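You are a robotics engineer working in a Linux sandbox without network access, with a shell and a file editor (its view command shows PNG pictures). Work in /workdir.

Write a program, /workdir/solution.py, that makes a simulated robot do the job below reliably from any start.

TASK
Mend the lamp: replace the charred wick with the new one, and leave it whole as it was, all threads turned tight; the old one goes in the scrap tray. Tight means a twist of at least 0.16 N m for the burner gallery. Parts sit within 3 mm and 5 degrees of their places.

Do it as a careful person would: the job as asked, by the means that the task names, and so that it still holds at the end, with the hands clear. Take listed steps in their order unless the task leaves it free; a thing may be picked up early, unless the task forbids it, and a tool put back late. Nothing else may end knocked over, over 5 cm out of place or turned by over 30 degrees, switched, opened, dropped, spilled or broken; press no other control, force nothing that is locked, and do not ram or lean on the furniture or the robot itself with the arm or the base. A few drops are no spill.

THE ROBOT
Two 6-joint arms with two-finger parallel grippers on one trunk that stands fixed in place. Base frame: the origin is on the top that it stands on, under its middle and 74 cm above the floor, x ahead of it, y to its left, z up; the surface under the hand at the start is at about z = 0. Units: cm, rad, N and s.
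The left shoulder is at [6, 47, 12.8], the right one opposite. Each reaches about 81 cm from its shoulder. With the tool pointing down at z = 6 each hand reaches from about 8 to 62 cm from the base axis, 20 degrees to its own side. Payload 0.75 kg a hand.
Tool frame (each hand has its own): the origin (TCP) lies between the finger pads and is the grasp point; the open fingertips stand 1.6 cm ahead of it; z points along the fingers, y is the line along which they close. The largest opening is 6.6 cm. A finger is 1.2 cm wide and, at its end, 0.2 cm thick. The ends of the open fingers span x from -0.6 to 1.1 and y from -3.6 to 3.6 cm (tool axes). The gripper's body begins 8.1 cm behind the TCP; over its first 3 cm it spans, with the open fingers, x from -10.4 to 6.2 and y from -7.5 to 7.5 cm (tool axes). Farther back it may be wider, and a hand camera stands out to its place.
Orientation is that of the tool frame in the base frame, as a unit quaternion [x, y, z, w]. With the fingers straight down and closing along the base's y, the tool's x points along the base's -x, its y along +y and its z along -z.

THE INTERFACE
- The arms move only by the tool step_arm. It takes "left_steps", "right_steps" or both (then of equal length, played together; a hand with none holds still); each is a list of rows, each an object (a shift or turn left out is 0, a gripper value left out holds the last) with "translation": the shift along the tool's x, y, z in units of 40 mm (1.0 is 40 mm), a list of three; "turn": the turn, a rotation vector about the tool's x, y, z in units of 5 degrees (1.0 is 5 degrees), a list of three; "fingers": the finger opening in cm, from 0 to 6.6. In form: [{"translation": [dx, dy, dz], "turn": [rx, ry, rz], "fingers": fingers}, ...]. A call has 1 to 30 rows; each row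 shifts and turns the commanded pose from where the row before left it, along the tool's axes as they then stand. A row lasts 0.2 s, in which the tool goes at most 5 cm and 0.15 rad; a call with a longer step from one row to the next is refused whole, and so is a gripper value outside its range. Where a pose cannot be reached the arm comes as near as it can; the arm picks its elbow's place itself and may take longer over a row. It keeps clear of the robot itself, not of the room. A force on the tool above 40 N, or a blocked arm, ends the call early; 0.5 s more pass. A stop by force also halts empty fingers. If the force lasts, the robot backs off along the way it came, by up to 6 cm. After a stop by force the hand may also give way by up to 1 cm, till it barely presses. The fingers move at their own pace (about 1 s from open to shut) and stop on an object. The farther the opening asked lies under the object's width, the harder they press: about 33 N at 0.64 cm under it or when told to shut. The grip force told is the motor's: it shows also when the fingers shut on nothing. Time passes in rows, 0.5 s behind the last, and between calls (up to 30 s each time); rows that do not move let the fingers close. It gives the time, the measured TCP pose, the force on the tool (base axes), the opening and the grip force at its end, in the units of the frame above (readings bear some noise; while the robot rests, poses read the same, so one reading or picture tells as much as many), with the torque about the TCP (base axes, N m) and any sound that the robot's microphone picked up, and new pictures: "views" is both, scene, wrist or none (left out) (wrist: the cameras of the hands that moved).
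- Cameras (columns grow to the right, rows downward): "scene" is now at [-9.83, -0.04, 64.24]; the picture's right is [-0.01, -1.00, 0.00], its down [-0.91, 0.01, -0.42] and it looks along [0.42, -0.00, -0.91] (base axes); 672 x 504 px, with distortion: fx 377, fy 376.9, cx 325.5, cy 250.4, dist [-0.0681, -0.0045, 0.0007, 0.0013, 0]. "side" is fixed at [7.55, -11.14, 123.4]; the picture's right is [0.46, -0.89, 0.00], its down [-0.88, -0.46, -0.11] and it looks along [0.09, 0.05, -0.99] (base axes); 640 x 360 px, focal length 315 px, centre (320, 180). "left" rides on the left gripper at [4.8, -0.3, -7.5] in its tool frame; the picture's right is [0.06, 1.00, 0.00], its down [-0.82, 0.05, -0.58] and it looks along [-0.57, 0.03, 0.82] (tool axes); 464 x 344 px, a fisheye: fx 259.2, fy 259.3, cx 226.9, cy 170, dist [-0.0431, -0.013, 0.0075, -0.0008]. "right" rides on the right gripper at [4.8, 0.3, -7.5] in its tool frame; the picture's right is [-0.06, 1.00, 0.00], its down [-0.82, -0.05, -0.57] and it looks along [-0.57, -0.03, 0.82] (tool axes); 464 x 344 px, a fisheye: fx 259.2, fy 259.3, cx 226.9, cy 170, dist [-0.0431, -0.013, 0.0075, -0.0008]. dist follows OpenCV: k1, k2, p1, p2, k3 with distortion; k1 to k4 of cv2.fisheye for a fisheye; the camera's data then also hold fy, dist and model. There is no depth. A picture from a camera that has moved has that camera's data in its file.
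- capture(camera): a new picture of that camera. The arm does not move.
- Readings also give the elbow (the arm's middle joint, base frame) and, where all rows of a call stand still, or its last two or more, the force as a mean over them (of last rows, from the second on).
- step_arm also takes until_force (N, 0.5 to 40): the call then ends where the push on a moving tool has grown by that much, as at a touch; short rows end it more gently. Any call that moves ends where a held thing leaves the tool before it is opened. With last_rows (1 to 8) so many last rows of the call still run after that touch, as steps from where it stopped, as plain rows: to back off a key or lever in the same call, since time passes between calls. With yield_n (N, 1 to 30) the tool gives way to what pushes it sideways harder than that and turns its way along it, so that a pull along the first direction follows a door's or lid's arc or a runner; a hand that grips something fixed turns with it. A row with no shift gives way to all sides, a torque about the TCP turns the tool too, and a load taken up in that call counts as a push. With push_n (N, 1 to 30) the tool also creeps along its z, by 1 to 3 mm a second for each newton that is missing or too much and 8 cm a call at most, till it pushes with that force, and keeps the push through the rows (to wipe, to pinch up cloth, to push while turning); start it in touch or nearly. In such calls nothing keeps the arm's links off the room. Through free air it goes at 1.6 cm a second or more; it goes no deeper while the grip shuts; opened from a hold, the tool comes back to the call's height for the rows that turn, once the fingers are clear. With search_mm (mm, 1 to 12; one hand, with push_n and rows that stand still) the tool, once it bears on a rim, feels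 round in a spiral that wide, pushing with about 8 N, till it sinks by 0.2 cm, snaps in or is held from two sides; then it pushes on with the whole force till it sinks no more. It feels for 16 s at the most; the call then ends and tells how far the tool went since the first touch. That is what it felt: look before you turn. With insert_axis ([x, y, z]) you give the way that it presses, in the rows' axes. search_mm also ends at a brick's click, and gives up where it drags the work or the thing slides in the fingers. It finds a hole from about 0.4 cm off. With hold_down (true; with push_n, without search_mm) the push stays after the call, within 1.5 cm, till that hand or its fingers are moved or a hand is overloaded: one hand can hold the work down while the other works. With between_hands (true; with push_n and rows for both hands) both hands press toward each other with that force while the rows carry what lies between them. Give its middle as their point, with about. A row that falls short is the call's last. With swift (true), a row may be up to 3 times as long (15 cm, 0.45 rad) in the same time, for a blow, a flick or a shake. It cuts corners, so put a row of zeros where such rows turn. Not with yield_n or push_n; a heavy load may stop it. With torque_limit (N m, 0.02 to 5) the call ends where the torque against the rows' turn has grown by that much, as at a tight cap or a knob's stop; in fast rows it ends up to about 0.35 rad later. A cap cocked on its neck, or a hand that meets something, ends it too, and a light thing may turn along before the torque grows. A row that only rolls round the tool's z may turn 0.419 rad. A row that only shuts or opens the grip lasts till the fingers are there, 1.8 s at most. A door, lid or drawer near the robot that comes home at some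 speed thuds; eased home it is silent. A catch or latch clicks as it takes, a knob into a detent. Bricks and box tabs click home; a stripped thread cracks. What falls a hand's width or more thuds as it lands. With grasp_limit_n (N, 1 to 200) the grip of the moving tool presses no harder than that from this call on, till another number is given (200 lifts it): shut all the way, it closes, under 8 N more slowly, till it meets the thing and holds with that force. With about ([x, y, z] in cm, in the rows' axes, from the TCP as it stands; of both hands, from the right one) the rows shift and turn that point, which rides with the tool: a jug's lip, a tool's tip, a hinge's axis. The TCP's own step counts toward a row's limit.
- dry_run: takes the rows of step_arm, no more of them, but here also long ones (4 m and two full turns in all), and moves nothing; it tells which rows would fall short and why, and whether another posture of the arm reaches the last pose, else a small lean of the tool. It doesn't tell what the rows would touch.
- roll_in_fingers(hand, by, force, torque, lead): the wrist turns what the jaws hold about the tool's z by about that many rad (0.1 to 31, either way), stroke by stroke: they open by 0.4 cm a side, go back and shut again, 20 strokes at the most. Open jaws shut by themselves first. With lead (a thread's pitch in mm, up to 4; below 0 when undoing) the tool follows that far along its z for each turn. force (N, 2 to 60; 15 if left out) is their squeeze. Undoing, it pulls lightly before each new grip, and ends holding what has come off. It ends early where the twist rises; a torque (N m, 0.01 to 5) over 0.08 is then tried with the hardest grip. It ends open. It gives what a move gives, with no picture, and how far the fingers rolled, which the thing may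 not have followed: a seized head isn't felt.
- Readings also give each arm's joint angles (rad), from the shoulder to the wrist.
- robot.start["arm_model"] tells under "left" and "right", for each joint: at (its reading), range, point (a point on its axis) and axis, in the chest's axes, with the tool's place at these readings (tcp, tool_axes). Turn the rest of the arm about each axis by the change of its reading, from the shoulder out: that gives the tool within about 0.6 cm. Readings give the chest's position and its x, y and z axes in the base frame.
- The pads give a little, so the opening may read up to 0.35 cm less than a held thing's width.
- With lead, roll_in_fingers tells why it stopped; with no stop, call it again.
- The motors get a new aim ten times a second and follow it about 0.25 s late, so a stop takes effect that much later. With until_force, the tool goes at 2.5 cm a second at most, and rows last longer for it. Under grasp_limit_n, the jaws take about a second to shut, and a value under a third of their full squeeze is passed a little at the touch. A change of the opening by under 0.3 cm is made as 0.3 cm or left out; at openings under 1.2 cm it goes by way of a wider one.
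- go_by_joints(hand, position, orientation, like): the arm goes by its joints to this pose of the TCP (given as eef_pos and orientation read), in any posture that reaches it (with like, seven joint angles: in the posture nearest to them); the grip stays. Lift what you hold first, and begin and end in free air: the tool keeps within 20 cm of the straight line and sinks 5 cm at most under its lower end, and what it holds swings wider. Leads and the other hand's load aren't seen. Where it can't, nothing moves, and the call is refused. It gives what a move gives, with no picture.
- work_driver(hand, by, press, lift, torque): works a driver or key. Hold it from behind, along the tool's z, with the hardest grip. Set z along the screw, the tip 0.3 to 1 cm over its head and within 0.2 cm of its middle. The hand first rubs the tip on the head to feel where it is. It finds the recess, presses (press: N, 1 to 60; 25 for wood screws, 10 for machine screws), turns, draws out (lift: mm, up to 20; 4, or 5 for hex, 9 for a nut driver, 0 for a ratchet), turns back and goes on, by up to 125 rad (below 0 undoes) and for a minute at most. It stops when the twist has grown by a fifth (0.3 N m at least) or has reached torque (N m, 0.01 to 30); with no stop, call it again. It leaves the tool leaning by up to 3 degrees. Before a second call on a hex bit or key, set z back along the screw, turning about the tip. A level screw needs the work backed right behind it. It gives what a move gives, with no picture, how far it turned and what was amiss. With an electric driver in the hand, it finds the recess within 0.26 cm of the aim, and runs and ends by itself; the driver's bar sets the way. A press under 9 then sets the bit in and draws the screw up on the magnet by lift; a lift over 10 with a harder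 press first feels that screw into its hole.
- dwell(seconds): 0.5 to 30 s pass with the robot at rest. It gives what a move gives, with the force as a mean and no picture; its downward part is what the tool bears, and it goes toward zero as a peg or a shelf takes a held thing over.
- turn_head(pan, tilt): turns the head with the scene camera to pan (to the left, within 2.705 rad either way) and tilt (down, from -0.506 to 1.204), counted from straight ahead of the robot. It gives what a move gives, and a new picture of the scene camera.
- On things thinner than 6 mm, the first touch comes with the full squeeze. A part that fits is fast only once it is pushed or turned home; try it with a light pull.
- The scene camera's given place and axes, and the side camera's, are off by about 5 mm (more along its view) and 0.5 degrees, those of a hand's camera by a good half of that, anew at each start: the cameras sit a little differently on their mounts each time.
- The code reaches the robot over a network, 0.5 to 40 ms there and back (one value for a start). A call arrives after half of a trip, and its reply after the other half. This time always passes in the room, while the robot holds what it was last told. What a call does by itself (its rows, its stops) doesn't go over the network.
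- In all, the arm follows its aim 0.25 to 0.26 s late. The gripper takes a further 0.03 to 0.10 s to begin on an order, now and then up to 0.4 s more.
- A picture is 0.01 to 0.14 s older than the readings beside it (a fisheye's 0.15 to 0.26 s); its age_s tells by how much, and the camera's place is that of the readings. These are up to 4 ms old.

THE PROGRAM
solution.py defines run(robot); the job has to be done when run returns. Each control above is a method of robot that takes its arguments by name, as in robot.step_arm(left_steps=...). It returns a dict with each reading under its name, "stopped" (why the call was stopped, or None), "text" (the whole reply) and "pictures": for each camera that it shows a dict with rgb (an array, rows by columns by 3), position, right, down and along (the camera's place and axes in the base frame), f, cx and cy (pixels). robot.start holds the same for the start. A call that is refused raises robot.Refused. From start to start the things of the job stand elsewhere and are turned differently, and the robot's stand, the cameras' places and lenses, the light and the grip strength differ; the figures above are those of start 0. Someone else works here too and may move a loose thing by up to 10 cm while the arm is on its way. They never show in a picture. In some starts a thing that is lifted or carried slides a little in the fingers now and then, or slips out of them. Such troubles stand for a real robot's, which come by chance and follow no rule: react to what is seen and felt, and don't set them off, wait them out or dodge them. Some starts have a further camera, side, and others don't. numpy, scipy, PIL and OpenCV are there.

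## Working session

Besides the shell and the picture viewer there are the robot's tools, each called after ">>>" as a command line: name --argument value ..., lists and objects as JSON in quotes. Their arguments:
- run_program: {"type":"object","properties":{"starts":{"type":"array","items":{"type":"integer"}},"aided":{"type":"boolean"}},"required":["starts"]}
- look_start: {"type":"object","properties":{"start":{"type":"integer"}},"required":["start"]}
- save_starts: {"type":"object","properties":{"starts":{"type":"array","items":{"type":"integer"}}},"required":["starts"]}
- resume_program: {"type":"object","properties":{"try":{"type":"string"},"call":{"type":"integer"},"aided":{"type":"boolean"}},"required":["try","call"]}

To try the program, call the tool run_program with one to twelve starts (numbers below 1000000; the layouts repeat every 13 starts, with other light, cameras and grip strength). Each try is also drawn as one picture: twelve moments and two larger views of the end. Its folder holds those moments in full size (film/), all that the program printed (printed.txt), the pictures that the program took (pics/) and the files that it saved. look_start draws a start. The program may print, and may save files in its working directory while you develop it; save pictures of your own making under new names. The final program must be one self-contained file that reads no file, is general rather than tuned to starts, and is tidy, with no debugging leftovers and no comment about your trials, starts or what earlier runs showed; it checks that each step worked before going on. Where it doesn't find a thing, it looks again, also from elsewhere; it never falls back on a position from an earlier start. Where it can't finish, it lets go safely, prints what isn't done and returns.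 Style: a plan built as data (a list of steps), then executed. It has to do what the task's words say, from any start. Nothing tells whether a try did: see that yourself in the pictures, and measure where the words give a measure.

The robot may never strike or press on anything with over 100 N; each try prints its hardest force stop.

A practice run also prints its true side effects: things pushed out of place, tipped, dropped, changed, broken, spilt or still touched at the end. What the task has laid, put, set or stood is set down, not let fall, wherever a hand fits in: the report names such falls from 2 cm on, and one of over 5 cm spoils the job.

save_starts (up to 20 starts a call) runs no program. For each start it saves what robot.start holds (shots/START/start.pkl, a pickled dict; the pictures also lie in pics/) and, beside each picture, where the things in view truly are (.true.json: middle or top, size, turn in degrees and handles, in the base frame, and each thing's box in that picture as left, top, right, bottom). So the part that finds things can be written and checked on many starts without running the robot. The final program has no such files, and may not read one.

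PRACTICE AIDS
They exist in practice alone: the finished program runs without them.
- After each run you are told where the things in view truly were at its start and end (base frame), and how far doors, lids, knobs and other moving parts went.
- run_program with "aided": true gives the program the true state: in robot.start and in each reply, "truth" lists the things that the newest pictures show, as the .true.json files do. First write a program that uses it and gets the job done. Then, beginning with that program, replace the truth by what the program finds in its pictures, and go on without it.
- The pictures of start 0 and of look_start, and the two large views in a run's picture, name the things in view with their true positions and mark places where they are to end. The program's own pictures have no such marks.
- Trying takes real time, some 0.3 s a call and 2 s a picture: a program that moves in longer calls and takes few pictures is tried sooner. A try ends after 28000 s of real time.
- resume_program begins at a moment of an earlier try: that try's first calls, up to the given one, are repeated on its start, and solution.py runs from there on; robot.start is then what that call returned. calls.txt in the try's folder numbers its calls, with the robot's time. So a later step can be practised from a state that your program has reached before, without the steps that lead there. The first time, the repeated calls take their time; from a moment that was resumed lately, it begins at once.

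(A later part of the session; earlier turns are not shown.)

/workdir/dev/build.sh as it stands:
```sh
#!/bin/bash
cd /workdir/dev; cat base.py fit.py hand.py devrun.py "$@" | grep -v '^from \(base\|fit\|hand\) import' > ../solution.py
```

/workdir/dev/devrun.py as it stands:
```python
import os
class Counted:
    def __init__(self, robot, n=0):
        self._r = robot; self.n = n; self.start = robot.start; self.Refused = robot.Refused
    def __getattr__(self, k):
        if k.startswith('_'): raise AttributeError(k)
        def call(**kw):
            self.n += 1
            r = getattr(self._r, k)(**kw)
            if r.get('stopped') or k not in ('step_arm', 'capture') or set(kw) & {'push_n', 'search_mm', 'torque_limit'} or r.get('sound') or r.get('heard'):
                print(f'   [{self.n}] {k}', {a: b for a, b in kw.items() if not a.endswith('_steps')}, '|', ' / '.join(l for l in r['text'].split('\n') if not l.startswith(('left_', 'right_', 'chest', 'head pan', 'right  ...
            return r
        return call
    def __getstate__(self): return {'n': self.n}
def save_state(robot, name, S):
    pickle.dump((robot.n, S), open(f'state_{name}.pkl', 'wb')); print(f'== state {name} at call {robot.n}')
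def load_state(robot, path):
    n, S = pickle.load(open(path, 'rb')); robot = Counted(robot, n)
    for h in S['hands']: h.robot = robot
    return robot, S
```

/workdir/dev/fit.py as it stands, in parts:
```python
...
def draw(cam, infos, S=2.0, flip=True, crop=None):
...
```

```bash
cd /workdir && cat dev/fit.py
```

```text
from base import *
from scipy.ndimage import map_coordinates

# material -> colour weights (R, G, B): an edge between two materials is sought in the difference of their weights
MAT = {'none': (0, 0, 0), 'brass': (1, 0, -1), 'green': (-1, 1, 0), 'white': (.33, .33, .33), 'dark': (-.33, -.33, -.33),
       'wood': (1, 0, -1), 'blue': (-1, 0, 1), 'any': (0, 0, 0), 'grey': (0, 0, 0)}
NAMES = list(MAT); WEIGHT = np.array([MAT[n] for n in NAMES], float); ANY = NAMES.index('any')

class Shape:
    def __init__(self, *profiles):
        seg = []
        for prof in profiles:
            m = None
            for a, b in zip(prof[:-1], prof[1:]):
                m = a[2] if len(a) > 2 else m
                seg.append((a[0], a[1], b[0], b[1] + (1e-3 if abs(b[1]-a[1]) < 1e-3 else 0), NAMES.index(m)))
        self.seg = np.array(seg)
        self.vert = np.unique(np.array([p[:2] for prof in profiles for p in prof if p[0] > 0.05], float), axis=0)
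    def cast(self, o, d):
        r0, z0, r1, z1, m = self.seg.T
        b = (r1-r0)/(z1-z0); a = r0+b*(o[2]-z0)
        A = (d[:, 0]**2+d[:, 1]**2)[:, None]-(d[:, 2:3]*b)**2
        B = (d[:, :2] @ o[:2])[:, None]-d[:, 2:3]*a*b
        D = B*B-A*(o[:2] @ o[:2]-a*a)
        s = np.sqrt(np.maximum(D, 0)); A = np.where(np.abs(A) < 1e-12, 1e-12, A)
        best = np.full(A.shape, np.inf)
        for t in ((-B-s)/A, (-B+s)/A):
            u = (o[2]+t*d[:, 2:3]-z0)/(z1-z0)
            best = np.minimum(best, np.where((D > 0) & (u >= 0) & (u <= 1) & (t > 0), t, np.inf))
        k = best.argmin(1); t = best[np.arange(len(d)), k]
        return t, np.where(np.isfinite(t), m[k], 0).astype(int)
    def curves(self, o, f, gap=4.0):
        P, T, ID = [], [], []
        for i, (r, z) in enumerate(self.vert):
            n = int(np.clip(2*np.pi*r*f/np.linalg.norm(o-[0, 0, z])/gap, 16, 200))
            a = np.arange(n)*2*np.pi/n
            P.append(np.c_[r*np.cos(a), r*np.sin(a), np.full(n, z)]); T.append(np.c_[-np.sin(a), np.cos(a), np.zeros(n)]); ID.append(np.full(n, i))
        rho, phi = np.hypot(o[0], o[1]), np.arctan2(o[1], o[0])
        for j, (r0, z0, r1, z1, m) in enumerate(self.seg):
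            c = (r0+(r1-r0)/(z1-z0)*(o[2]-z0))/max(rho, 1e-6)
            if abs(c) < 1:
                for a in (phi+np.arccos(c), phi-np.arccos(c)):
                    e = np.array([[r0*np.cos(a), r0*np.sin(a), z0], [r1*np.cos(a), r1*np.sin(a), z1]])
                    v = e[1]-e[0]; w = e[0]-o
                    n = int(np.linalg.norm(np.cross(v, w))*f/(w @ w)/gap+0.5)
                    if n:
                        P.append(e[0]+((np.arange(n)+.5)/n)[:, None]*v); T.append(np.tile(v/np.linalg.norm(v), (n, 1))); ID.append(np.full(n, -1-j))
        return np.vstack(P), np.vstack(T), np.concatenate(ID)

def frame_of(axis):
    z = axis/np.linalg.norm(axis)
    x = np.cross([0, 1, 0] if abs(z[1]) < .9 else [1, 0, 0], z); x /= np.linalg.norm(x)
    return np.c_[x, np.cross(z, x), z]

def outline(cam, shape, t, R, others=(), gap=4.0):
    """visible material edges of shape at (t, R) in the camera frame"""
    o = -R.T @ t
    P, T, ID = shape.curves(o, cam.f[0], gap)
    X = P @ R.T+t
    uv = cam.proj_cam(X); tan = cam.proj_cam(X+0.01*T @ R.T)-uv
    h, w = cam.rgb.shape[:2]
    ln = np.linalg.norm(tan, axis=1)
    ok = (X[:, 2] > 1) & (uv[:, 0] > 3) & (uv[:, 0] < w-4) & (uv[:, 1] > 3) & (uv[:, 1] < h-4) & (ln > 1e-6)
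    P, X, uv, ID = P[ok], X[ok], uv[ok], ID[ok]
    n = tan[ok][:, ::-1]*[1, -1]/ln[ok, None]
    dist = np.linalg.norm(X, axis=1)
    ok = shape.cast(o, (X/dist[:, None]) @ R)[0] > dist-0.15
    P, X, uv, ID, n, dist = P[ok], X[ok], uv[ok], ID[ok], n[ok], dist[ok]
    lab = []; hid = np.zeros(len(P), bool)
    for s in (-0.4, 0.4):
        d = cam.ray_cam(uv+s*n)
        tt, m = shape.cast(o, d @ R)
        for sh, t2, R2 in others:
            t3, m3 = sh.cast(-R2.T @ t2, d @ R2)
            hid |= t3 < dist-0.1
            m = np.where(t3 < tt, m3, m); tt = np.minimum(tt, t3)
        lab.append(m)
    wgt = WEIGHT[lab[1]]-WEIGHT[lab[0]]
    ok = (np.abs(wgt).sum(1) > .1) & ~hid & (lab[0] != ANY) & (lab[1] != ANY)
    mask = getattr(cam, 'mask', None)
    if mask is not None:
        ok &= ~mask[np.round(uv[:, 1]).astype(int), np.round(uv[:, 0]).astype(int)]
    wgt = wgt[ok]
    return dict(P=P[ok], uv=uv[ok], n=n[ok], w=wgt/np.linalg.norm(wgt, axis=1)[:, None], id=ID[ok])

def seek(cam, e, reach, floor=2.0):
    """offset along each normal to the best edge, and its strength"""
    if not hasattr(cam, 'img'): cam.img = cv2.GaussianBlur(cam.rgb.astype(np.float32), (0, 0), 0.6)
    s = np.arange(-reach-1, reach+1.01, 0.5)
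    tang = e['n'][:, ::-1]*[1, -1]
    prof = 0
    for k in (-1.2, 0, 1.2):
        g = (e['uv']+k*tang)[:, None, :]+s[None, :, None]*e['n'][:, None, :]
        prof = prof+cv2.remap(cam.img, g[..., 0].astype(np.float32), g[..., 1].astype(np.float32), cv2.INTER_CUBIC, borderMode=cv2.BORDER_REPLICATE)/3
    v = np.einsum('nsc,nc->ns', prof, e['w'])
    g = v[:, 2:]-v[:, :-2]; s = s[1:-1]
    peak = (g[:, 1:-1] >= g[:, :-2]) & (g[:, 1:-1] > g[:, 2:]) & (g[:, 1:-1] > floor)
    sc = np.where(peak, np.sqrt(np.maximum(g[:, 1:-1], 0))*np.exp(-0.5*(s[1:-1]/(0.7*reach))**2), 0)
    k = sc.argmax(1)+1; i = np.arange(len(k))
    a, b, c = g[i, k-1], g[i, k], g[i, k+1]
    off = s[k]+0.25*(a-c)/np.minimum(a-2*b+c, -1e-6)
    good = sc.max(1) > 0
    return np.where(good, off, 0), np.where(good, b, 0)

def coarse(cam, shape, t, R, span, others=(), depths=(1.0,)):
    """turn the view to the image shift at which the outline meets most edges"""
    img = cv2.GaussianBlur(cam.rgb.astype(np.float32), (0, 0), 1.5)
    gx = cv2.Sobel(img, cv2.CV_32F, 1, 0)/8; gy = cv2.Sobel(img, cv2.CV_32F, 0, 1)/8
    if getattr(cam, 'mask', None) is not None: gx[cam.mask] = 0; gy[cam.mask] = 0
    h, w = img.shape[:2]; best = (-1e9,)
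    sh = np.stack(np.meshgrid(*[np.arange(-span, span+1, 2)]*2), -1).reshape(-1, 2)
    e0 = outline(cam, shape, t, R, others, gap=8)
    if len(e0['P']) < 5: return t, R, 0
    mid = e0['P'].mean(0) @ R.T+t
    for k in depths:
        tk = t+(k-1)*mid
        X = e0['P'] @ R.T+tk
        uv = cam.proj_cam(X)
        q = np.round(uv[None]+sh[:, None]).astype(int)
        u, v = np.clip(q[..., 0], 0, w-1), np.clip(q[..., 1], 0, h-1)
        g = np.einsum('snc,nc->sn', gx[v, u], e0['w']*e0['n'][:, :1])+np.einsum('snc,nc->sn', gy[v, u], e0['w']*e0['n'][:, 1:])
        sc = np.clip(g, -2, 6).mean(1)
        if sc.max() > best[0]: best = (sc.max(), tk, sh[sc.argmax()], k*mid)
    sc, tk, d, m = best
    a = m/np.linalg.norm(m); b = cam.ray_cam(cam.proj_cam(m)+d)
    Q = Rot.from_rotvec(np.cross(a, b)).as_matrix()
    return Q @ tk, Q @ R, sc

def refine(cam, shape, t, R, reaches=(8, 6, 4, 3, 2, 2), others=(), sig_t=2.0, sig_r=0.1, pivot=None):
    t0, R0 = t.copy(), R.copy()
    pv = np.array([0, 0, shape.vert[:, 1].mean() if pivot is None else pivot])
    for reach in reaches:
        e = outline(cam, shape, t, R, others)
        if len(e['P']) < 8: return t, R, dict(n=0, share=0, rms=9, cov=np.eye(5)*1e3, e=e, off=np.zeros(len(e['P'])), w=np.zeros(len(e['P'])))
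        off, g = seek(cam, e, reach)
        tgt = e['uv']+off[:, None]*e['n']
        for it in range(4):
            Y = (e['P']-pv) @ R.T; X = Y+t+R @ pv
            uv = cam.proj_cam(X); res = ((tgt-uv)*e['n']).sum(1)
            G = np.stack([((cam.proj_cam(X+1e-3*a)-uv)*e['n']).sum(1)*1e3 for a in np.eye(3)], 1)
            J = np.c_[G, np.cross(Y, G) @ R[:, :2]]
            c = max(0.5, reach/(2+it))
            w = np.minimum(g/8, 1)/(1+(res/c)**2)**2
            prior = np.r_[[1/sig_t**2]*3, [1/sig_r**2]*2]
            dev = np.r_[t0+R0 @ pv-t-R @ pv, np.cross(R[:, 2], R0[:, 2]) @ R[:, :2]]
            H = (J.T*w) @ J+np.diag(prior)
            dx = np.linalg.solve(H, (J.T*w) @ res+prior*dev)
            Rn = Rot.from_rotvec(R[:, :2] @ dx[3:]).as_matrix() @ R
            t = t+R @ pv+dx[:3]-Rn @ pv; R = Rn
    inl = (g > 0) & (np.abs(res) < 1.0)
    return t, R, dict(n=int(inl.sum()), share=inl.mean(), rms=float(np.sqrt(np.mean(res[inl]**2))) if inl.any() else 9, cov=np.linalg.inv(H), e=e, off=off, res=res, w=w, g=g, tgt=tgt)

def draw(cam, infos, S=2.0, flip=True, crop=None):
    im = cv2.resize(cam.rgb[..., ::-1], None, fx=S, fy=S, interpolation=cv2.INTER_CUBIC)
    for info in infos:
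        e = info.get('e', info)
        good = (info['g'] > 0) & (np.abs(info['res']) < 1) if 'res' in info else np.ones(len(e['uv']), bool)
        for p, k in zip(e['uv'], good):
            cv2.circle(im, tuple(np.round(((p+.5)*S-.5)*16).astype(int)), 14, (255, 0, 255) if k else (0, 0, 255), -1, cv2.LINE_AA, 4)
    if crop is not None:
        x0, y0, x1, y1 = [int(v*S) for v in crop]; im = im[max(y0,0):y1, max(x0,0):x1]
    return im[::-1, ::-1].copy() if flip else im

def in_cam(cam, p, R=np.eye(3)):
    return cam.R.T @ (np.asarray(p, float)-cam.p), cam.R.T @ R

def gn(f, z, n_rob, iters=3, c=2.0):
    """robust on the first n_rob residuals"""
    for _ in range(iters):
        r = f(z)
        J = np.stack([(f(z+1e-5*e)-r)*1e5 for e in np.eye(len(z))], 1)
        w = np.ones(len(r)); w[:n_rob] = 1/(1+(r[:n_rob]/c)**2)
        H = (J.T*w) @ J+1e-6*np.eye(len(z))
        z = z-np.linalg.solve(H, (J.T*w) @ r)
    gn.cov = np.linalg.inv(H)
    return z

MOUNT = {'left': ([4.75, -0.29, -7.5], [0.21949, 0.20687, -0.6533, -0.69442]), 'right': ([4.75, 0.29, -7.5], [0.20712, 0.21955, -0.69378, -0.65389])}
FINGER = np.array([[1.604, 1.971, -2.2], [0.886, 0.028, 1.704], [-0.11, -0.005, 1.615], [-2.562, 0.69, -5.0]])
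def finger_edges(cam, p, R, w):
    P = []; T = []
    for s in (1, -1):
        W = (FINGER+[0, w/2, 0])*[1, s, 1]
        for k, (n, a, b) in enumerate([(16, .3, .95), (8, .2, .8), (24, .04, .9)]):
            P.append(W[k]+np.linspace(a, b, n)[:, None]*(W[k+1]-W[k])); T.append(np.tile(W[k+1]-W[k], (n, 1))*s)
    P, T = np.vstack(P), np.vstack(T)
    uv = cam.proj_cam((P-p) @ R); t = cam.proj_cam((P+.001*T-p) @ R)-uv
    return uv, t[:, ::-1]*[-1, 1]/np.linalg.norm(t, axis=1)[:, None]
def fit_mount(hand, cams_w):
    p0 = np.array(MOUNT[hand][0]); R0 = Rot.from_quat(MOUNT[hand][1]).as_matrix()
    at = lambda x: (p0+x[:3], R0 @ Rot.from_rotvec(x[3:]).as_matrix())
    cam, w = cams_w[0]
    g = cv2.GaussianBlur(np.minimum(cam.rgb.max(2), 100).astype(np.float32), (0, 0), 1.5); best = (-1e9,)
    for d in np.stack(np.meshgrid(*[np.arange(-.8, .81, .16)]*3), -1).reshape(-1, 3):
        uv, n = finger_edges(cam, p0+d, R0, w); a = np.clip(np.round(uv+2*n).astype(int), 0, [463, 343]); b = np.clip(np.round(uv-2*n).astype(int), 0, [463, 343])
        sc = (g[a[:, 1], a[:, 0]]-g[b[:, 1], b[:, 0]]).mean()
        if sc > best[0]: best = (sc, d)
    x = np.r_[best[1], 0, 0, 0]
    for reach in (5, 4, 3, 2, 2):
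        obs = []
        for cam, w in cams_w:
            uv, n = finger_edges(cam, *at(x), w); off, g = seek(cam, dict(uv=uv, n=n, w=np.full((len(uv), 3), .577)), reach, 6); obs.append((uv+off[:, None]*n, n, g > 0))
        f = lambda x: np.concatenate([((finger_edges(cam, *at(x), w)[0]-tg)*n).sum(1)*ok/0.4 for (cam, w), (tg, n, ok) in zip(cams_w, obs)]+[x/np.array([.3, .3, .3, .005, .005, .005])])
        x = gn(f, x, 96*len(obs), 2, reach)
    return at(x)
def finger_mask(cam, mount, w):
    p, R = mount
    m = np.zeros(cam.rgb.shape[:2], np.uint8)
    parts = [[FINGER[0], FINGER[1], FINGER[2], FINGER[3], (-3.1, .85, -6.6), (-3, 4, -7), (1.8, 2.9, -4)],
             [(2.1, .9, -3.2), (2.1, 3.2, -3.2), (2.1, 3.4, -4.8), (0, 4, -7.2), (-3, 4, -7.2), (-3, .9, -7.2)]]
    for s in (1, -1):
        for part in parts:
            W = (np.array(part, float)+[0, w/2, 0])*[1, s, 1]
            W = np.vstack([np.linspace(a, b, 8) for a, b in zip(W, np.roll(W, -1, 0))])
            cv2.fillPoly(m, [np.round(cam.proj_cam((W-p) @ R)).astype(np.int32)], 1)
    v, u = np.indices(m.shape)
    m[np.hypot(u-cam.c[0], v-cam.c[1]) > 246] = 1
    return cv2.dilate(m, np.ones((7, 7), np.uint8)) > 0
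```

```bash
cd /workdir && cat dev/hand.py dev/e5.py dev/ba.py
```

```text
from fit import *
PLAY = np.array([5, 7.5, 8.5, 2.7, 2.7, 5])*1e-3
UP = np.array([0, 0, 1.0])

class Hand:
    def __init__(self, robot, name):
        self.robot, self.name = robot, name
        self.kin = Kin(robot.start, name)
        self.shoulder = self.kin.pt[1]
        self.offset = np.zeros(9); self.play = np.zeros(6); self.views = []
        self.mount = (np.array(MOUNT[name][0]), Rot.from_quat(MOUNT[name][1]).as_matrix())
        self.take(robot.start)
    def take(self, r):
        self.r = r; self.q = joints(r, self.name); self.width = r[self.name+'_gripper_width']
        return r
    def pose(self):
        return self.kin.fk(self.q+self.offset[:6])
    def step(self, rows, **kw):
        return self.take(self.robot.step_arm(**{self.name+'_steps': rows}, **kw))
    def heading(self, p):
        return np.degrees(np.arctan2(p[1]-self.shoulder[1], p[0]-self.shoulder[0]))
    def follow(self, Q, hold=1, **kw):
        q0 = self.q; cmd = q0+self.play; last = self.kin.fk(cmd); rows = []; prev = q0; play = self.play.copy()
        for q in Q:
            d = q-prev; s = np.where(np.abs(d) > 0.0009, np.sign(d), 0); prev = np.where(s != 0, q, prev)
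            play = np.where(s != 0, s*np.maximum(s*play, 0.85*PLAY), play*(0.7 if len(Q) == 1 else 1))
            nxt = self.kin.fk(prev+play); rows.append(row_of(*last, *nxt)); last = nxt
        rows += [{}]*hold
        for i in range(0, len(rows), 30):
            r = self.step(rows[i:i+30], **kw)
            if r['stopped']: self.play = np.zeros(6); return r
        moved = (self.q-q0)*np.sign(play) > 0.0022
        self.play = np.where(moved | (len(Q) > 3), np.clip(play*1.2, -PLAY, PLAY), np.clip(prev+play-self.q, -2.5*PLAY, 2.5*PLAY))
        return r
    def line(self, p, R, step):
        p0, R0 = self.pose(); rv = Rot.from_matrix(R0.T @ R).as_rotvec()
        n = max(1, int(np.ceil(max(np.linalg.norm(p-p0)/step, np.linalg.norm(rv)/min(0.1, step*0.06)))))
        q = self.q+self.offset[:6]; Q = []
        for k in range(1, n+1):
            q, err = self.kin.ik(p0+(p-p0)*k/n, R0 @ Rot.from_rotvec(rv*k/n).as_matrix(), q)
            if err > 0.3: print('   out of reach', err, p)
            Q.append(q-self.offset[:6])
        return Q
    def error(self, p, R):
        pm, Rm = self.pose()
        return np.linalg.norm(pm-p), np.degrees(Rot.from_matrix(Rm @ R.T).magnitude())
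    def move(self, p, R=None, step=2.0, tol=0.5, tries=6, **kw):
        p = np.array(p, float); R = self.pose()[1] if R is None else R
        for i in range(tries):
            r = self.follow(self.line(p, R, step), **kw)
            e, a = self.error(p, R)
            if r['stopped'] or (e < tol and a < 0.25+3*tol): break
        print(f'   {self.name} move n={i+1} to {p} err={self.pose()[0]-p} {a:.2f} F={r[self.name+"_contact_force"]} w={self.width} {r["stopped"] or ""}')
        return r
    def fingers(self, w, force=None):
        r = self.step([{'fingers': w}], **({'grasp_limit_n': force} if force else {}))
        r = self.step([{}]*2)
        print(f'   {self.name} fingers {w} -> {self.width} grip {r[self.name+"_finger_force"]} F={r[self.name+"_mean force"]} {r["stopped"] or ""}')
        return r
    def cam_pose(self, q, x):
        p, R = self.kin.fk(q+x[:6])
        return p+R @ self.mount[0], R @ self.mount[1] @ Rot.from_rotvec(x[6:9]).as_matrix()
    def look(self, tag=''):
        r = self.step([{}], views='wrist')
        cam = Cam(r['pictures'][self.name]); cam.q = self.q; cam.width = self.width; cam.hand = self.name
        cam.p, cam.R = self.cam_pose(self.q, self.offset)
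        cam.mask = finger_mask(cam, self.mount, self.width)
        cam.mount = self.mount; cam.truth = r.get('truth')
        keep(tag, cam)
        return cam
    def calibrate(self):
        def f(x):
            res = []
            for q, pt, ax, known in self.views:
                p, R = self.cam_pose(q, x)
                res += [(p+R @ pt-known-np.r_[x[9:11], 0])/0.1, (R @ ax)[:2]/0.004]
            return np.concatenate(res+[x/np.array([.04, .015, .015, .05, .05, .05, .005, .005, .005, .5, .5])])
        x = gn(f, np.r_[self.offset, 0, 0], 5*len(self.views), 5, 2.5)
        self.offset = x[:9]
        print('   calib', self.name, np.degrees(x[:9]), x[9:], 'rms', np.sqrt((f(x)[:5*len(self.views)].reshape(-1, 5)**2).mean(0))*[.1, .1, .1, .23, .23])
        return x[9:]

BASE = [(0, 0, 'any'), (6.25, 0), (6.25, 0.35, 'brass'), (2.2, 2.4), (2.2, 3.2), (4.5, 3.83), (5.47, 5.63), (5.55, 6.32), (4.74, 8.01), (2.92, 9.12, 'any'), (2.8, 12.5), (0, 12.5)]
RING = [(6.83, 13.02, 'brass'), (7.95, 13.0), (8.29, 14.0), (7.9, 14.0, 'any'), (7.8, 13.23), (7.0, 13.2), (6.83, 13.02)]
SHADE = [(7.6, 13.2, 'any'), (7.4, 14.8), (5.68, 17.9), (2.95, 19.85, 'green'), (2.95, 21.4), (2.79, 21.4, 'any'), (2.55, 20.0), (0, 20.0)]
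RIM = [(2.06, 24.7, 'white'), (1.8, 24.7), (1.93, 24.47), (1.98, 24.46), (2.06, 24.7)]
LAMP = Shape(BASE, RING, SHADE, RIM)

def locate(cam, shape, p, span=20, axis=UP, **kw):
    t, R = in_cam(cam, p, frame_of(axis))
    if span: t, R, sc = coarse(cam, shape, t, R, span, depths=(.95, 1, 1.05))
    t, R, info = refine(cam, shape, t, R, (8, 6, 4, 3, 2, 2), **kw)
    info['t'], info['R'] = t, R
    return cam.p+cam.R @ t, cam.R @ R[:, 2], info
G = np.array([0.3, 0, 1.0])
def run(robot):
    robot = Counted(robot)
    truth = {t['name']: t for t in robot.start['truth']}
    lamp = np.array(truth['lamp base']['centre'])*[1, 1, 0]
    L, Rt = Hand(robot, 'left'), Hand(robot, 'right')
    S = dict(hands=(L, Rt), lamp=lamp)
    try:
        for h, s in ((Rt, 1), (L, -1)):
            az = h.heading(lamp); u = np.array([np.cos(np.radians(az)), np.sin(np.radians(az)), 0])
            for i, (back, z, lean, roll) in enumerate([(17, 29, 5, 0), (14, 17, 20, 0), (11, 27, 25, 0), (7, 30, 12, 30), (4, 30, 12, -30)]):
                h.move(lamp-u*back+UP*z, tool_R(az, lean, roll), tries=1)
                cam = h.look('calib')
                if i == 0:
                    h.mount = fit_mount(h.name, [(cam, h.width)]); print('mount', h.mount[0])
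                    cam.p, cam.R = h.cam_pose(h.q, h.offset); cam.mask = finger_mask(cam, h.mount, h.width)
                p, ax, info = locate(cam, LAMP, lamp, 60 if i == 0 else 24)
                print('lamp', p+18*ax, ax[:2]*57.3, info['n'], info['share'])
                h.views.append((h.q, info['t']+18*info['R'][:, 2], info['R'][:, 2], lamp+18*UP)); h.calibrate()
            h.move(lamp-u*24+UP*30, tool_R(az, 10), tries=1)
        save_state(robot, 'calib', S)
        h = L; az = h.heading(lamp); R = tool_R(az, 25)
        h.move(lamp+UP*28-R @ G, R, tol=.2)
        p, ax, info = locate(h.look('pre'), LAMP, lamp, 10); print('lamp', p+21*ax, ax[:2]*57.3, info['n'], info['share'])
        h.move(p+23.5*ax-R @ G, R, tol=.08, step=1)
        p, ax, info = locate(h.look('pre'), LAMP, lamp, 10); print('lamp', p+21*ax, ax[:2]*57.3, info['n'], info['share'])
        h.move(p+20.9*ax-R @ G, R, tol=.08, step=.5)
        h.look('at'); h.fingers(0, 20); h.look('shut')
        for z in (22, 24, 27, 30, 33.5):
            h.move(p+z*ax-R @ G, R, tol=.15, step=.7)
            if z in (24, 33.5): h.look('lifted'); print([t for t in h.r['truth'] if 'shade' in t['name']])
        spot = np.array([32., 32, 0])
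        R = tool_R(h.heading(spot), 25)
        h.move(lamp+[6, 16, 33.5]-R @ G, tool_R(az, 25)); h.move(spot+UP*11-R @ G, R, tol=.2); h.look('over')
        h.move(spot+UP*7.7-R @ G, R, tol=.15, step=.5); h.fingers(6.6); h.look('down')
        h.move(spot+UP*14-R @ G, R); h.look('left')
        h.move(spot+UP*28-R @ G, R)
        save_state(robot, 'shade', S)
        h = Rt; az = h.heading(lamp); u = np.array([np.cos(np.radians(az)), np.sin(np.radians(az)), 0])
        for back, z, lean in [(14, 27, 5), (13, 19, 25), (16, 12, 35), (12, 22, 40), (5, 29, 5), (0, 28, 5)]:
            h.move(lamp-u*back+UP*z, tool_R(az, lean), tries=1); h.look('chimney')
        h.move(lamp-u*24+UP*30, tool_R(az, 10), tries=1)
        save_state(robot, 'looked', S)
    finally:
        dump()
from fit import *
def bundle(profs, views, sig, reaches=(8,6,4,3,2,2), others=None):
    """profs: list of profiles; views: [cam,t,R]; sig(r,z)->(sr,sz)"""
    key=sorted({(p[0],p[1]) for pr in profs for p in pr}); V0=np.array(key,float); V=V0.copy()
    S=np.array([sig(*k) if k[0]>0 else (1e-4,1e-4) for k in key])
    cur=lambda: [[(round(float(V[key.index((p[0],p[1]))][0]),3),round(float(V[key.index((p[0],p[1]))][1]),3))+tuple(p[2:]) for p in pr] for pr in profs]
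    for reach in reaches:
        sh=Shape(*cur()); n=len(V)*2
        H=np.diag(1/S.ravel()**2); b=((V0-V)/S**2).ravel(); infos=[]
        near=lambda rz: np.abs(V-rz).sum(1).argmin()
        for vi,v in enumerate(views):
            cam=v[0]; v[1],v[2],info=refine(cam,sh,v[1],v[2],(reach,reach),others=v[3] if len(v)>3 else ()); infos.append(info)
            if info['n']<8: continue
            t,R=v[1],v[2]; e=info['e']; P=e['P']; X=P@R.T+t; uv=cam.proj_cam(X)
            G=np.stack([((cam.proj_cam(X+1e-3*a)-uv)*e['n']).sum(1)*1e3 for a in np.eye(3)],1)
            Jp=np.c_[G,np.cross(P@R.T,G)@R[:,:2]]; Gl=G@R
            rad=P[:,:2]/np.linalg.norm(P[:,:2],axis=1)[:,None]; gr=(Gl[:,:2]*rad).sum(1); gz=Gl[:,2]
            Js=np.zeros((len(P),n))
            for k,i in enumerate(e['id']):
                if i>=0: w=[(near(sh.vert[i]),1)]
                else:
                    s=sh.seg[-1-i]; u=(P[k,2]-s[1])/(s[3]-s[1]); w=[(near(s[:2]),1-u),(near(s[2:4]),u)]
                for j,a in w: Js[k,2*j]+=a*gr[k]; Js[k,2*j+1]+=a*gz[k]
            res=((info['tgt']-uv)*e['n']).sum(1); w=np.minimum(info['g']/8,1)/(1+(res/max(.7,reach/2))**2)
            A=(Jp.T*w)@Jp+np.eye(5)*.1; B=(Jp.T*w)@Js; K=np.linalg.solve(A,B)
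            H+=(Js.T*w)@Js-B.T@K; b+=(Js.T*w)@res-K.T@((Jp.T*w)@res)
        V=V+np.linalg.solve(H,b).reshape(-1,2)
        print(reach,'share',np.round([i['share'] for i in infos],2).mean().round(3),'rms',np.mean([i['rms'] for i in infos]).round(3))
    sd=np.sqrt(np.diag(np.linalg.inv(H))).reshape(-1,2)
    for pr in profs: print('  '.join(f"({V[key.index(p[:2])][0]:.2f}±{sd[key.index(p[:2])][0]:.2f},{V[key.index(p[:2])][1]:.2f}±{sd[key.index(p[:2])][1]:.2f})" for p in pr))
    return cur(),infos
```

View /workdir/start0/pics/000_scene.png

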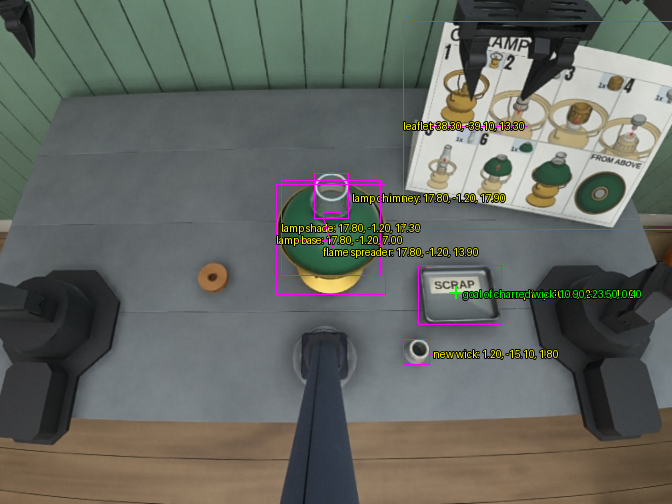

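View /workdir/view/leaf0.png

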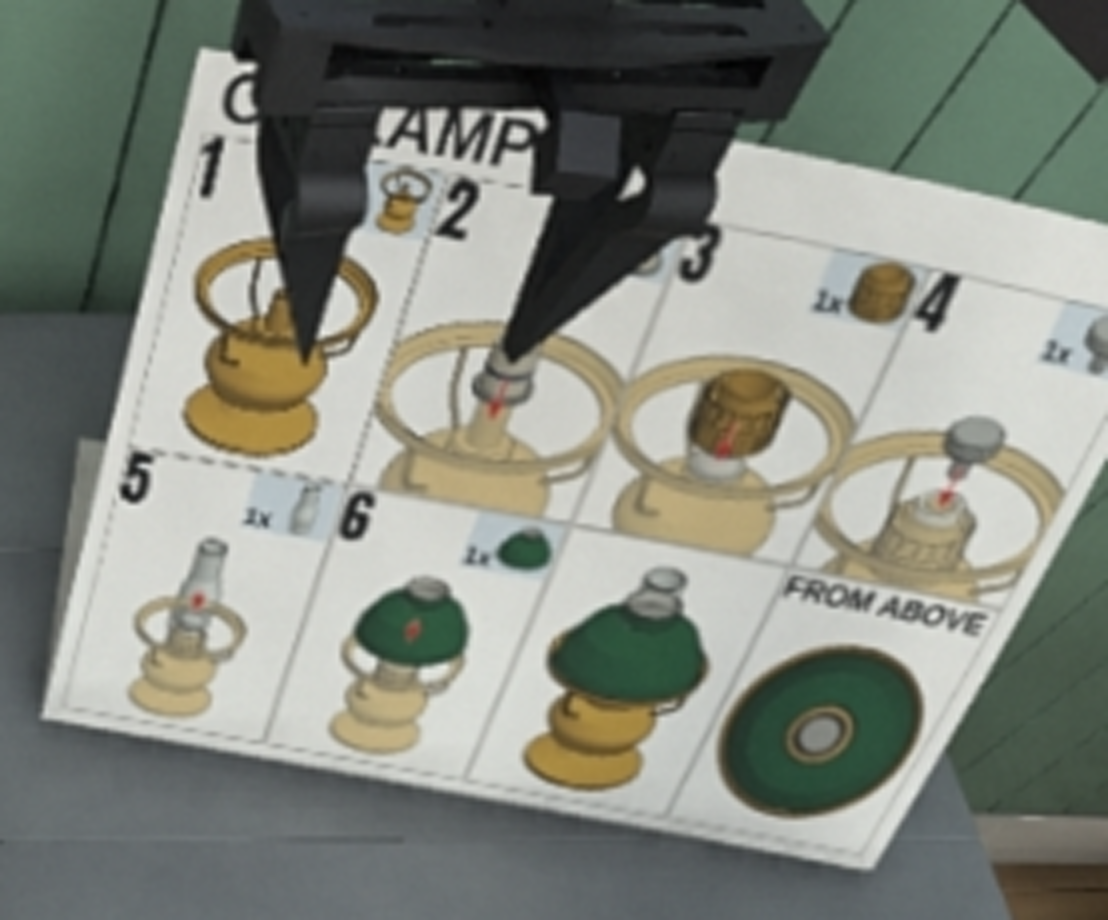

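```bash
cd /workdir && ls runs/006_start0 runs/006_start0/* | head -80; cat runs/006_start0/printed.txt | tail -50; cat shots/0/pics/*scene.true.json | head -c 3000
```

```text
runs/006_start0/calls.txt
runs/006_start0/film.png
runs/006_start0/log.pkl
runs/006_start0/printed.txt
runs/006_start0/solution.py
runs/006_start0/state_calib.pkl

runs/006_start0:
calls.txt
film
film.png
log.pkl
pics
printed.txt
solution.py
state_calib.pkl

runs/006_start0/film:
00_0s.png
01_7s.png
02_7s.png
03_12s.png
04_20s.png
05_20s.png
06_26s.png
07_26s.png
08_31s.png
09_37s.png
10_37s.png
11_41s.png

runs/006_start0/pics:
000_left.json
000_left.png
000_right.json
000_right.png
000_scene.json
000_scene.png
000_side.json
000_side.png
002_right.json
002_right.png
005_right.json
005_right.png
007_right.json
007_right.png
010_right.json
010_right.png
012_right.json
012_right.png
016_left.json
016_left.png
019_left.json
019_left.png
022_left.json
022_left.png
024_left.json
024_left.png
027_left.json
027_left.png
   right move n=1 to [ 15.06 -11.85  27.  ] err=[-0.15  0.19 -0.17] 0.54 F=[-0.4, -7.0, -5.9] w=6.6 
lamp [17.47 -1.24 17.99] [ 0.17 -0.07] 196 0.92018779342723
   calib right [-2.3  -0.08 -0.59  3.24  4.27 -0.41  0.04  0.11  0.07] [-0.17 -0.13] rms [0.08 0.1  0.05 0.11 0.13]
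   right move n=1 to [16.06 -7.98 30.  ] err=[ 0.24 -0.04  0.38] 0.33 F=[-1.8, -9.9, -8.4] w=6.6 
lamp [17.49 -1.42 18.  ] [-0.05  0.02] 174 0.9405405405405406
   calib right [-2.39 -0.07 -0.58  3.2   4.27 -0.57  0.03  0.21  0.1 ] [-0.18 -0.16] rms [0.08 0.08 0.05 0.08 0.13]
   right move n=1 to [16.8  -5.07 30.  ] err=[-0.   -0.12 -0.07] 0.21 F=[-1.2, -5.8, -3.9] w=6.6 
lamp [17.67 -1.43 18.04] [ 0.01 -0.07] 145 0.9539473684210527
   calib right [-2.34 -0.01 -0.63  3.19  4.29 -0.49 -0.    0.19  0.11] [-0.18 -0.15] rms [0.07 0.08 0.05 0.08 0.11]
   right move n=1 to [ 11.82 -24.44  30.  ] err=[-0.17 -0.04 -0.13] 0.73 F=[1.9, 6.1, 4.8] w=6.6 
   left move n=1 to [13.76 15.31 29.  ] err=[-0.19 -0.07 -0.74] 1.69 F=[-0.7, 8.6, -8.1] w=6.6 
mount [ 4.9  -0.21 -7.5 ]
lamp [16.35 -1.02 18.13] [0.63 0.7 ] 163 0.8316326530612245
   calib left [-0.88  0.38 -0.39 -0.8   0.46  0.37  0.03  0.01  0.  ] [-0.17  0.49] rms [0.01 0.02 0.01 0.02 0.08]
   left move n=1 to [14.47 12.4  17.  ] err=[0.13 0.2  0.02] 0.46 F=[-0.3, -3.1, 4.8] w=6.6 
lamp [17.94 -1.02 18.04] [-1.06 -0.08] 128 0.8533333333333334
   calib left [ 0.28  0.29 -0.21 -1.    0.44  3.76  0.    0.   -0.04] [-0.07  0.35] rms [0.05 0.16 0.03 0.06 0.15]
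   left move n=1 to [15.19  9.48 27.  ] err=[-0.16 -0.05  0.11] 0.19 F=[-1.6, 8.4, -6.4] w=6.6 
lamp [17.85 -0.77 17.93] [ 0.13 -0.17] 180 0.8
   calib left [ 0.4   0.29 -0.21 -1.03  0.34  3.96  0.02  0.03 -0.02] [-0.07  0.35] rms [0.05 0.12 0.03 0.11 0.18]
   left move n=1 to [16.14  5.6  30.  ] err=[-0.02  0.04  0.08] 0.11 F=[-3.0, 12.5, -8.9] w=6.6 
lamp [17.76 -0.74 18.  ] [0.16 0.07] 191 0.9408866995073891
   calib left [ 0.47  0.28 -0.2  -1.04  0.3   4.08  0.06  0.09 -0.  ] [-0.07  0.38] rms [0.04 0.12 0.03 0.12 0.15]
   left move n=1 to [16.85  2.69 30.  ] err=[ 0.12 -0.13 -0.14] 0.27 F=[-3.3, 14.3, -9.4] w=6.6 
lamp [17.74 -0.77 18.05] [-0.14  0.01] 142 0.9281045751633987
   calib left [ 0.46  0.34 -0.25 -1.02  0.25  4.1   0.11  0.09  0.01] [-0.06  0.36] rms [0.04 0.11 0.03 0.11 0.14]
   left move n=1 to [12.1  22.11 30.  ] err=[-0.1   0.03  0.06] 0.54 F=[2.7, -6.5, 6.8] w=6.6 
Traceback (most recent call last):
  File "solution.py", line 481, in run
    save_state(robot, 'calib', S)
    ~~~~~~~~~~^^^^^^^^^^^^^^^^^^^
  File "solution.py", line 456, in save_state
    pickle.dump((robot.n, S), open(f'state_{name}.pkl', 'wb')); print(f'== state {name} at call {robot.n}')
    ~~~~~~~~~~~^^^^^^^^^^^^^^^^^^^^^^^^^^^^^^^^^^^^^^^^^^^^^^^
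_pickle.PicklingError: Can't pickle <class '<run_path>.Hand'>: import of module '<run_path>' failed

During handling of the above exception, another exception occurred:

Traceback (most recent call last):
  File "solution.py", line 505, in run
    dump()
    ~~~~^^
  File "solution.py", line 28, in dump
    pickle.dump(LOG, open(name, 'wb'))
    ~~~~~~~~~~~^^^^^^^^^^^^^^^^^^^^^^^
_pickle.PicklingError: Can't pickle <class '<run_path>.Cam'>: import of module '<run_path>' failed
{"time_s": 0.0, "things": [{"name": "lamp base", "centre": [17.8, -1.2, 7.0], "size": [16.5, 16.5, 14.0], "yaw": -109.0, "tilt": 0, "foot_top_z": [0.0, 14.0], "box": [276, 184, 385, 294]}, {"name": "new wick", "centre": [1.2, -15.1, 1.8], "size": [3.9, 3.7, 3.6], "yaw": -102.0, "tilt": 0, "foot_top_z": [0.0, 3.6], "box": [403, 339, 429, 364]}, {"name": "lamp chimney", "centre": [17.8, -1.2, 17.9], "size": [5.9, 5.9, 13.5], "yaw": -109.0, "tilt": 0, "foot_top_z": [11.2, 24.7], "box": [314, 173, 348, 218]}, {"name": "lamp shade", "centre": [17.8, -1.2, 17.3], "size": [15.2, 15.2, 8.2], "yaw": -109.0, "tilt": 0, "foot_top_z": [13.2, 21.4], "box": [281, 180, 380, 275]}, {"name": "flame spreader", "centre": [17.8, -1.2, 13.9], "size": [3.6, 3.6, 3.3], "yaw": -109.0, "tilt": 0, "foot_top_z": [12.2, 15.5], "box": [323, 212, 341, 218]}, {"name": "scrap", "top": [10.9, -23.5, 0.4], "size": [12.4, 9.4], "yaw": -89.0}, {"name": "leaflet", "centre": [38.3, -39.1, 13.3], "size": [42.0, 19.3, 26.5], "yaw": -102.0, "tilt": 0, "foot_top_z": [0.0, 26.5], "box": [403, 21, 693, 229]}, {"name": "scrap tray", "centre": [10.9, -23.5, 1.1], "size": [13.0, 10.0, 2.2], "yaw": -89.0, "tilt": 0, "foot_top_z": [0.0, 2.2], "box": [418, 265, 501, 324]}]}
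```

```bash
cd /workdir && cat >> dev/devrun.py <<'EOF'
import sys, types
def register():
    m = types.ModuleType('sol'); sys.modules['sol'] = m
    for k, c in list(globals().items()):
        if isinstance(c, type) and c.__module__ in ('<run_path>', '__main__'):
            c.__module__ = 'sol'; setattr(m, k, c)
register()
EOF
sed -i "s/    def __getstate__(self): return {'n': self.n}/    def __getstate__(self): return {'n': self.n}\n    def __setstate__(self, s): self.__dict__.update(s)/" dev/devrun.py
cat > dev/sol.py <<'EOF'
from hand import *
from devrun import Counted
EOF
sed -i 's/^register()$/if __name__ == "<run_path>": register()/' dev/devrun.py
dev/build.sh e5.py; tail -5 dev/devrun.py
```

```text
    m = types.ModuleType('sol'); sys.modules['sol'] = m
    for k, c in list(globals().items()):
        if isinstance(c, type) and c.__module__ in ('<run_path>', '__main__'):
            c.__module__ = 'sol'; setattr(m, k, c)
if __name__ == "<run_path>": register()
```

>>> run_program --starts '[0]' --aided true

```text
start 0: the program ran to its end; ended at 107 s after 71 calls; force stops 0; side effects: none; picture: runs/007_start0/film.png
truly, at the start (base frame, cm): lamp base middle [17.8, -1.2, 7.0], turned -109.0 degrees; new wick middle [1.2, -15.1, 1.8], turned -102.0 degrees; lamp chimney middle [17.8, -1.2, 17.9], turned -109.0 degrees; lamp shade middle [17.8, -1.2, 17.3], turned -109.0 degrees; flame spreader middle [17.8, -1.2, 13.9], turned -109.0 degrees; scrap top [10.9, -23.5, 0.4], turned -89.0 degrees; leaflet middle [38.3, -39.1, 13.3], turned -102.0 degrees; scrap tray middle [10.9, -23.5, 1.1], turned -89.0 degrees
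truly, at the end (base frame, cm): lamp base middle [17.8, -1.2, 7.0], turned -109.0 degrees; new wick middle [1.2, -15.1, 1.8], turned -102.0 degrees; lamp chimney middle [17.8, -1.2, 17.9], turned -109.0 degrees; lamp shade middle [32.1, 31.9, 4.1], turned -63.0 degrees; burner gallery middle [17.8, -1.2, 11.2], turned -109.0 degrees; flame spreader middle [17.8, -1.2, 13.9], turned -109.0 degrees; charred wick middle [17.8, -1.2, 12.2], turned -109.0 degrees; scrap top [10.9, -23.5, 0.4], turned -89.0 degrees; scrap tray middle [10.9, -23.5, 1.1], turned -89.0 degrees; wooden holder middle [14.5, 20.0, 0.8], turned -121.0 degrees; leaflet middle [38.3, -39.1, 13.3], turned -102.0 degrees
ove n=4 to [17.76 -1.05 29.03] err=[-0.03  0.05  0.02] 0.27 F=[-2.6, 6.6, -6.0] w=6.6 
lamp [17.76 -0.92 21.  ] [0.07 0.07] 128 0.9078014184397163
   left move n=6 to [17.73 -0.77 24.53] err=[-0.05  0.03 -0.14] 0.41 F=[-2.3, 7.0, -2.9] w=6.6 
lamp [17.77 -0.92 21.01] [0.06 0.24] 161 0.6168582375478927
   left move n=1 to [17.73 -0.78 21.94] err=[-0.05 -0.    0.02] 0.14 F=[3.2, -11.1, 3.8] w=6.6 
   left fingers 0 -> 5.65 grip 19.8 F=[3.54, -11.85, 5.0] 
   left move n=1 to [17.73 -0.77 23.04] err=[ 0.02  0.09 -0.11] 0.46 F=[-2.5, 13.0, -7.3] w=5.65 
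   left move n=1 to [17.73 -0.76 25.04] err=[ 0.03 -0.06  0.07] 0.44 F=[-1.9, 5.6, -7.6] w=5.65 
[{'name': 'lamp shade', 'centre': [17.8, -1.2, 20.5], 'size': [15.2, 15.2, 8.2], 'yaw': -109.0, 'tilt': 1, 'foot_top_z': [16.3, 24.7]}]
   left move n=1 to [17.74 -0.75 28.04] err=[ 0.01  0.03 -0.11] 0.58 F=[-2.2, 13.0, -8.8] w=5.65 
   left move n=1 to [17.74 -0.74 31.04] err=[0.09 0.02 0.03] 0.20 F=[-3.4, 13.0, -10.7] w=5.65 
   left move n=1 to [17.74 -0.72 34.54] err=[ 0.03 -0.05  0.  ] 0.23 F=[-3.4, 15.3, -13.5] w=5.65 
[{'name': 'lamp shade', 'centre': [17.7, -1.3, 29.9], 'size': [15.2, 15.2, 8.2], 'yaw': -109.0, 'tilt': 1, 'foot_top_z': [25.7, 34.1]}]
   left move n=1 to [23.67 14.88 34.53] err=[ 0.04  0.04 -0.36] 0.61 F=[5.2, -8.4, 5.5] w=5.65 
   left move n=2 to [31.87 32.08 12.03] err=[-0.06 -0.05 -0.1 ] 0.31 F=[2.2, 1.0, 0.9] w=5.65 
   left move n=2 to [31.87 32.08  8.73] err=[-0.04 -0.03 -0.05] 0.08 F=[-0.8, -1.4, 4.5] w=5.65 
   left fingers 6.6 -> 6.6 grip 0.0 F=[-2.37, -1.1, 2.37] 
   left move n=1 to [31.87 32.08 15.03] err=[ 0.19  0.11 -0.07] 0.70 F=[0.5, 1.1, -6.0] w=6.6 
   left move n=1 to [31.87 32.08 29.03] err=[-0.18  0.03 -0.07] 0.69 F=[-5.3, 2.5, -7.9] w=6.6 
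== state shade at call 58
   right move n=1 to [ 14.31 -14.76  27.  ] err=[ 0.3  -0.04 -0.11] 0.28 F=[-0.9, -7.9, -6.6] w=6.6 
   right move n=1 to [ 14.56 -13.79  19.  ] err=[-0.45  0.04  0.29] 0.45 F=[-0.3, 7.9, 2.3] w=6.6 
   right move n=1 to [ 13.81 -16.7   12.  ] err=[ 0.25  0.14 -0.01] 0.43 F=[-0.3, 7.9, 0.3] w=6.6 
   right move n=1 to [ 14.81 -12.82  22.  ] err=[-0.05 -0.02 -0.51] 0.37 F=[-0.4, -6.9, -4.5] w=6.6 
   right move n=1 to [16.55 -6.04 29.  ] err=[0.36 0.05 0.19] 0.22 F=[-1.1, -11.9, -7.7] w=6.6 
   right move n=1 to [17.8 -1.2 28. ] err=[-0.38  0.25 -0.14] 0.33 F=[-2.2, -15.6, -9.3] w=6.6 
   right move n=1 to [ 11.82 -24.44  30.  ] err=[-0.06 -0.34 -0.01] 0.74 F=[-0.3, 6.4, 4.7] w=6.6 
== state looked at call 71
```

```bash
cd /workdir && cat > dev/show.py <<'EOF'
import sys; sys.path.insert(0,'/workdir/dev')
from sol import *
def montage(ims, cols, out):
    h=max(i.shape[0] for i in ims); w=max(i.shape[1] for i in ims); rows=(len(ims)+cols-1)//cols
    M=np.zeros((rows*h,cols*w,3),np.uint8)
    for k,i in enumerate(ims): M[k//cols*h:k//cols*h+i.shape[0],k%cols*w:k%cols*w+i.shape[1]]=i
    cv2.imwrite(out,M)
def label(im,t): 
    im=np.ascontiguousarray(im); cv2.putText(im,t,(5,18),0,.6,(0,255,255),2); return im
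if __name__=='__main__':
    log=pickle.load(open(sys.argv[1]+'/log.pkl','rb')); S=float(sys.argv[2]); cols=int(sys.argv[3])
    idx=eval(sys.argv[4]) if len(sys.argv)>4 else range(len(log))
    print([(i,t) for i,(t,c) in enumerate(log)])
    montage([label(draw(log[i][1],[],S,flip=hasattr(log[i][1],'hand')),f'{i} {log[i][0]}') for i in idx],cols,'/workdir/view/a.png')
EOF
python3 dev/show.py runs/007_start0 1.0 4 "range(10,19)"; cp view/a.png view/b.png; python3 dev/show.py runs/007_start0 1.45 3 "range(19,25)"
```

```text
[(0, 'calib'), (1, 'calib'), (2, 'calib'), (3, 'calib'), (4, 'calib'), (5, 'calib'), (6, 'calib'), (7, 'calib'), (8, 'calib'), (9, 'calib'), (10, 'pre'), (11, 'pre'), (12, 'at'), (13, 'shut'), (14, 'lifted'), (15, 'lifted'), (16, 'over'), (17, 'down'), (18, 'left'), (19, 'chimney'), (20, 'chimney'), (21, 'chimney'), (22, 'chimney'), (23, 'chimney'), (24, 'chimney')]
[(0, 'calib'), (1, 'calib'), (2, 'calib'), (3, 'calib'), (4, 'calib'), (5, 'calib'), (6, 'calib'), (7, 'calib'), (8, 'calib'), (9, 'calib'), (10, 'pre'), (11, 'pre'), (12, 'at'), (13, 'shut'), (14, 'lifted'), (15, 'lifted'), (16, 'over'), (17, 'down'), (18, 'left'), (19, 'chimney'), (20, 'chimney'), (21, 'chimney'), (22, 'chimney'), (23, 'chimney'), (24, 'chimney')]
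```

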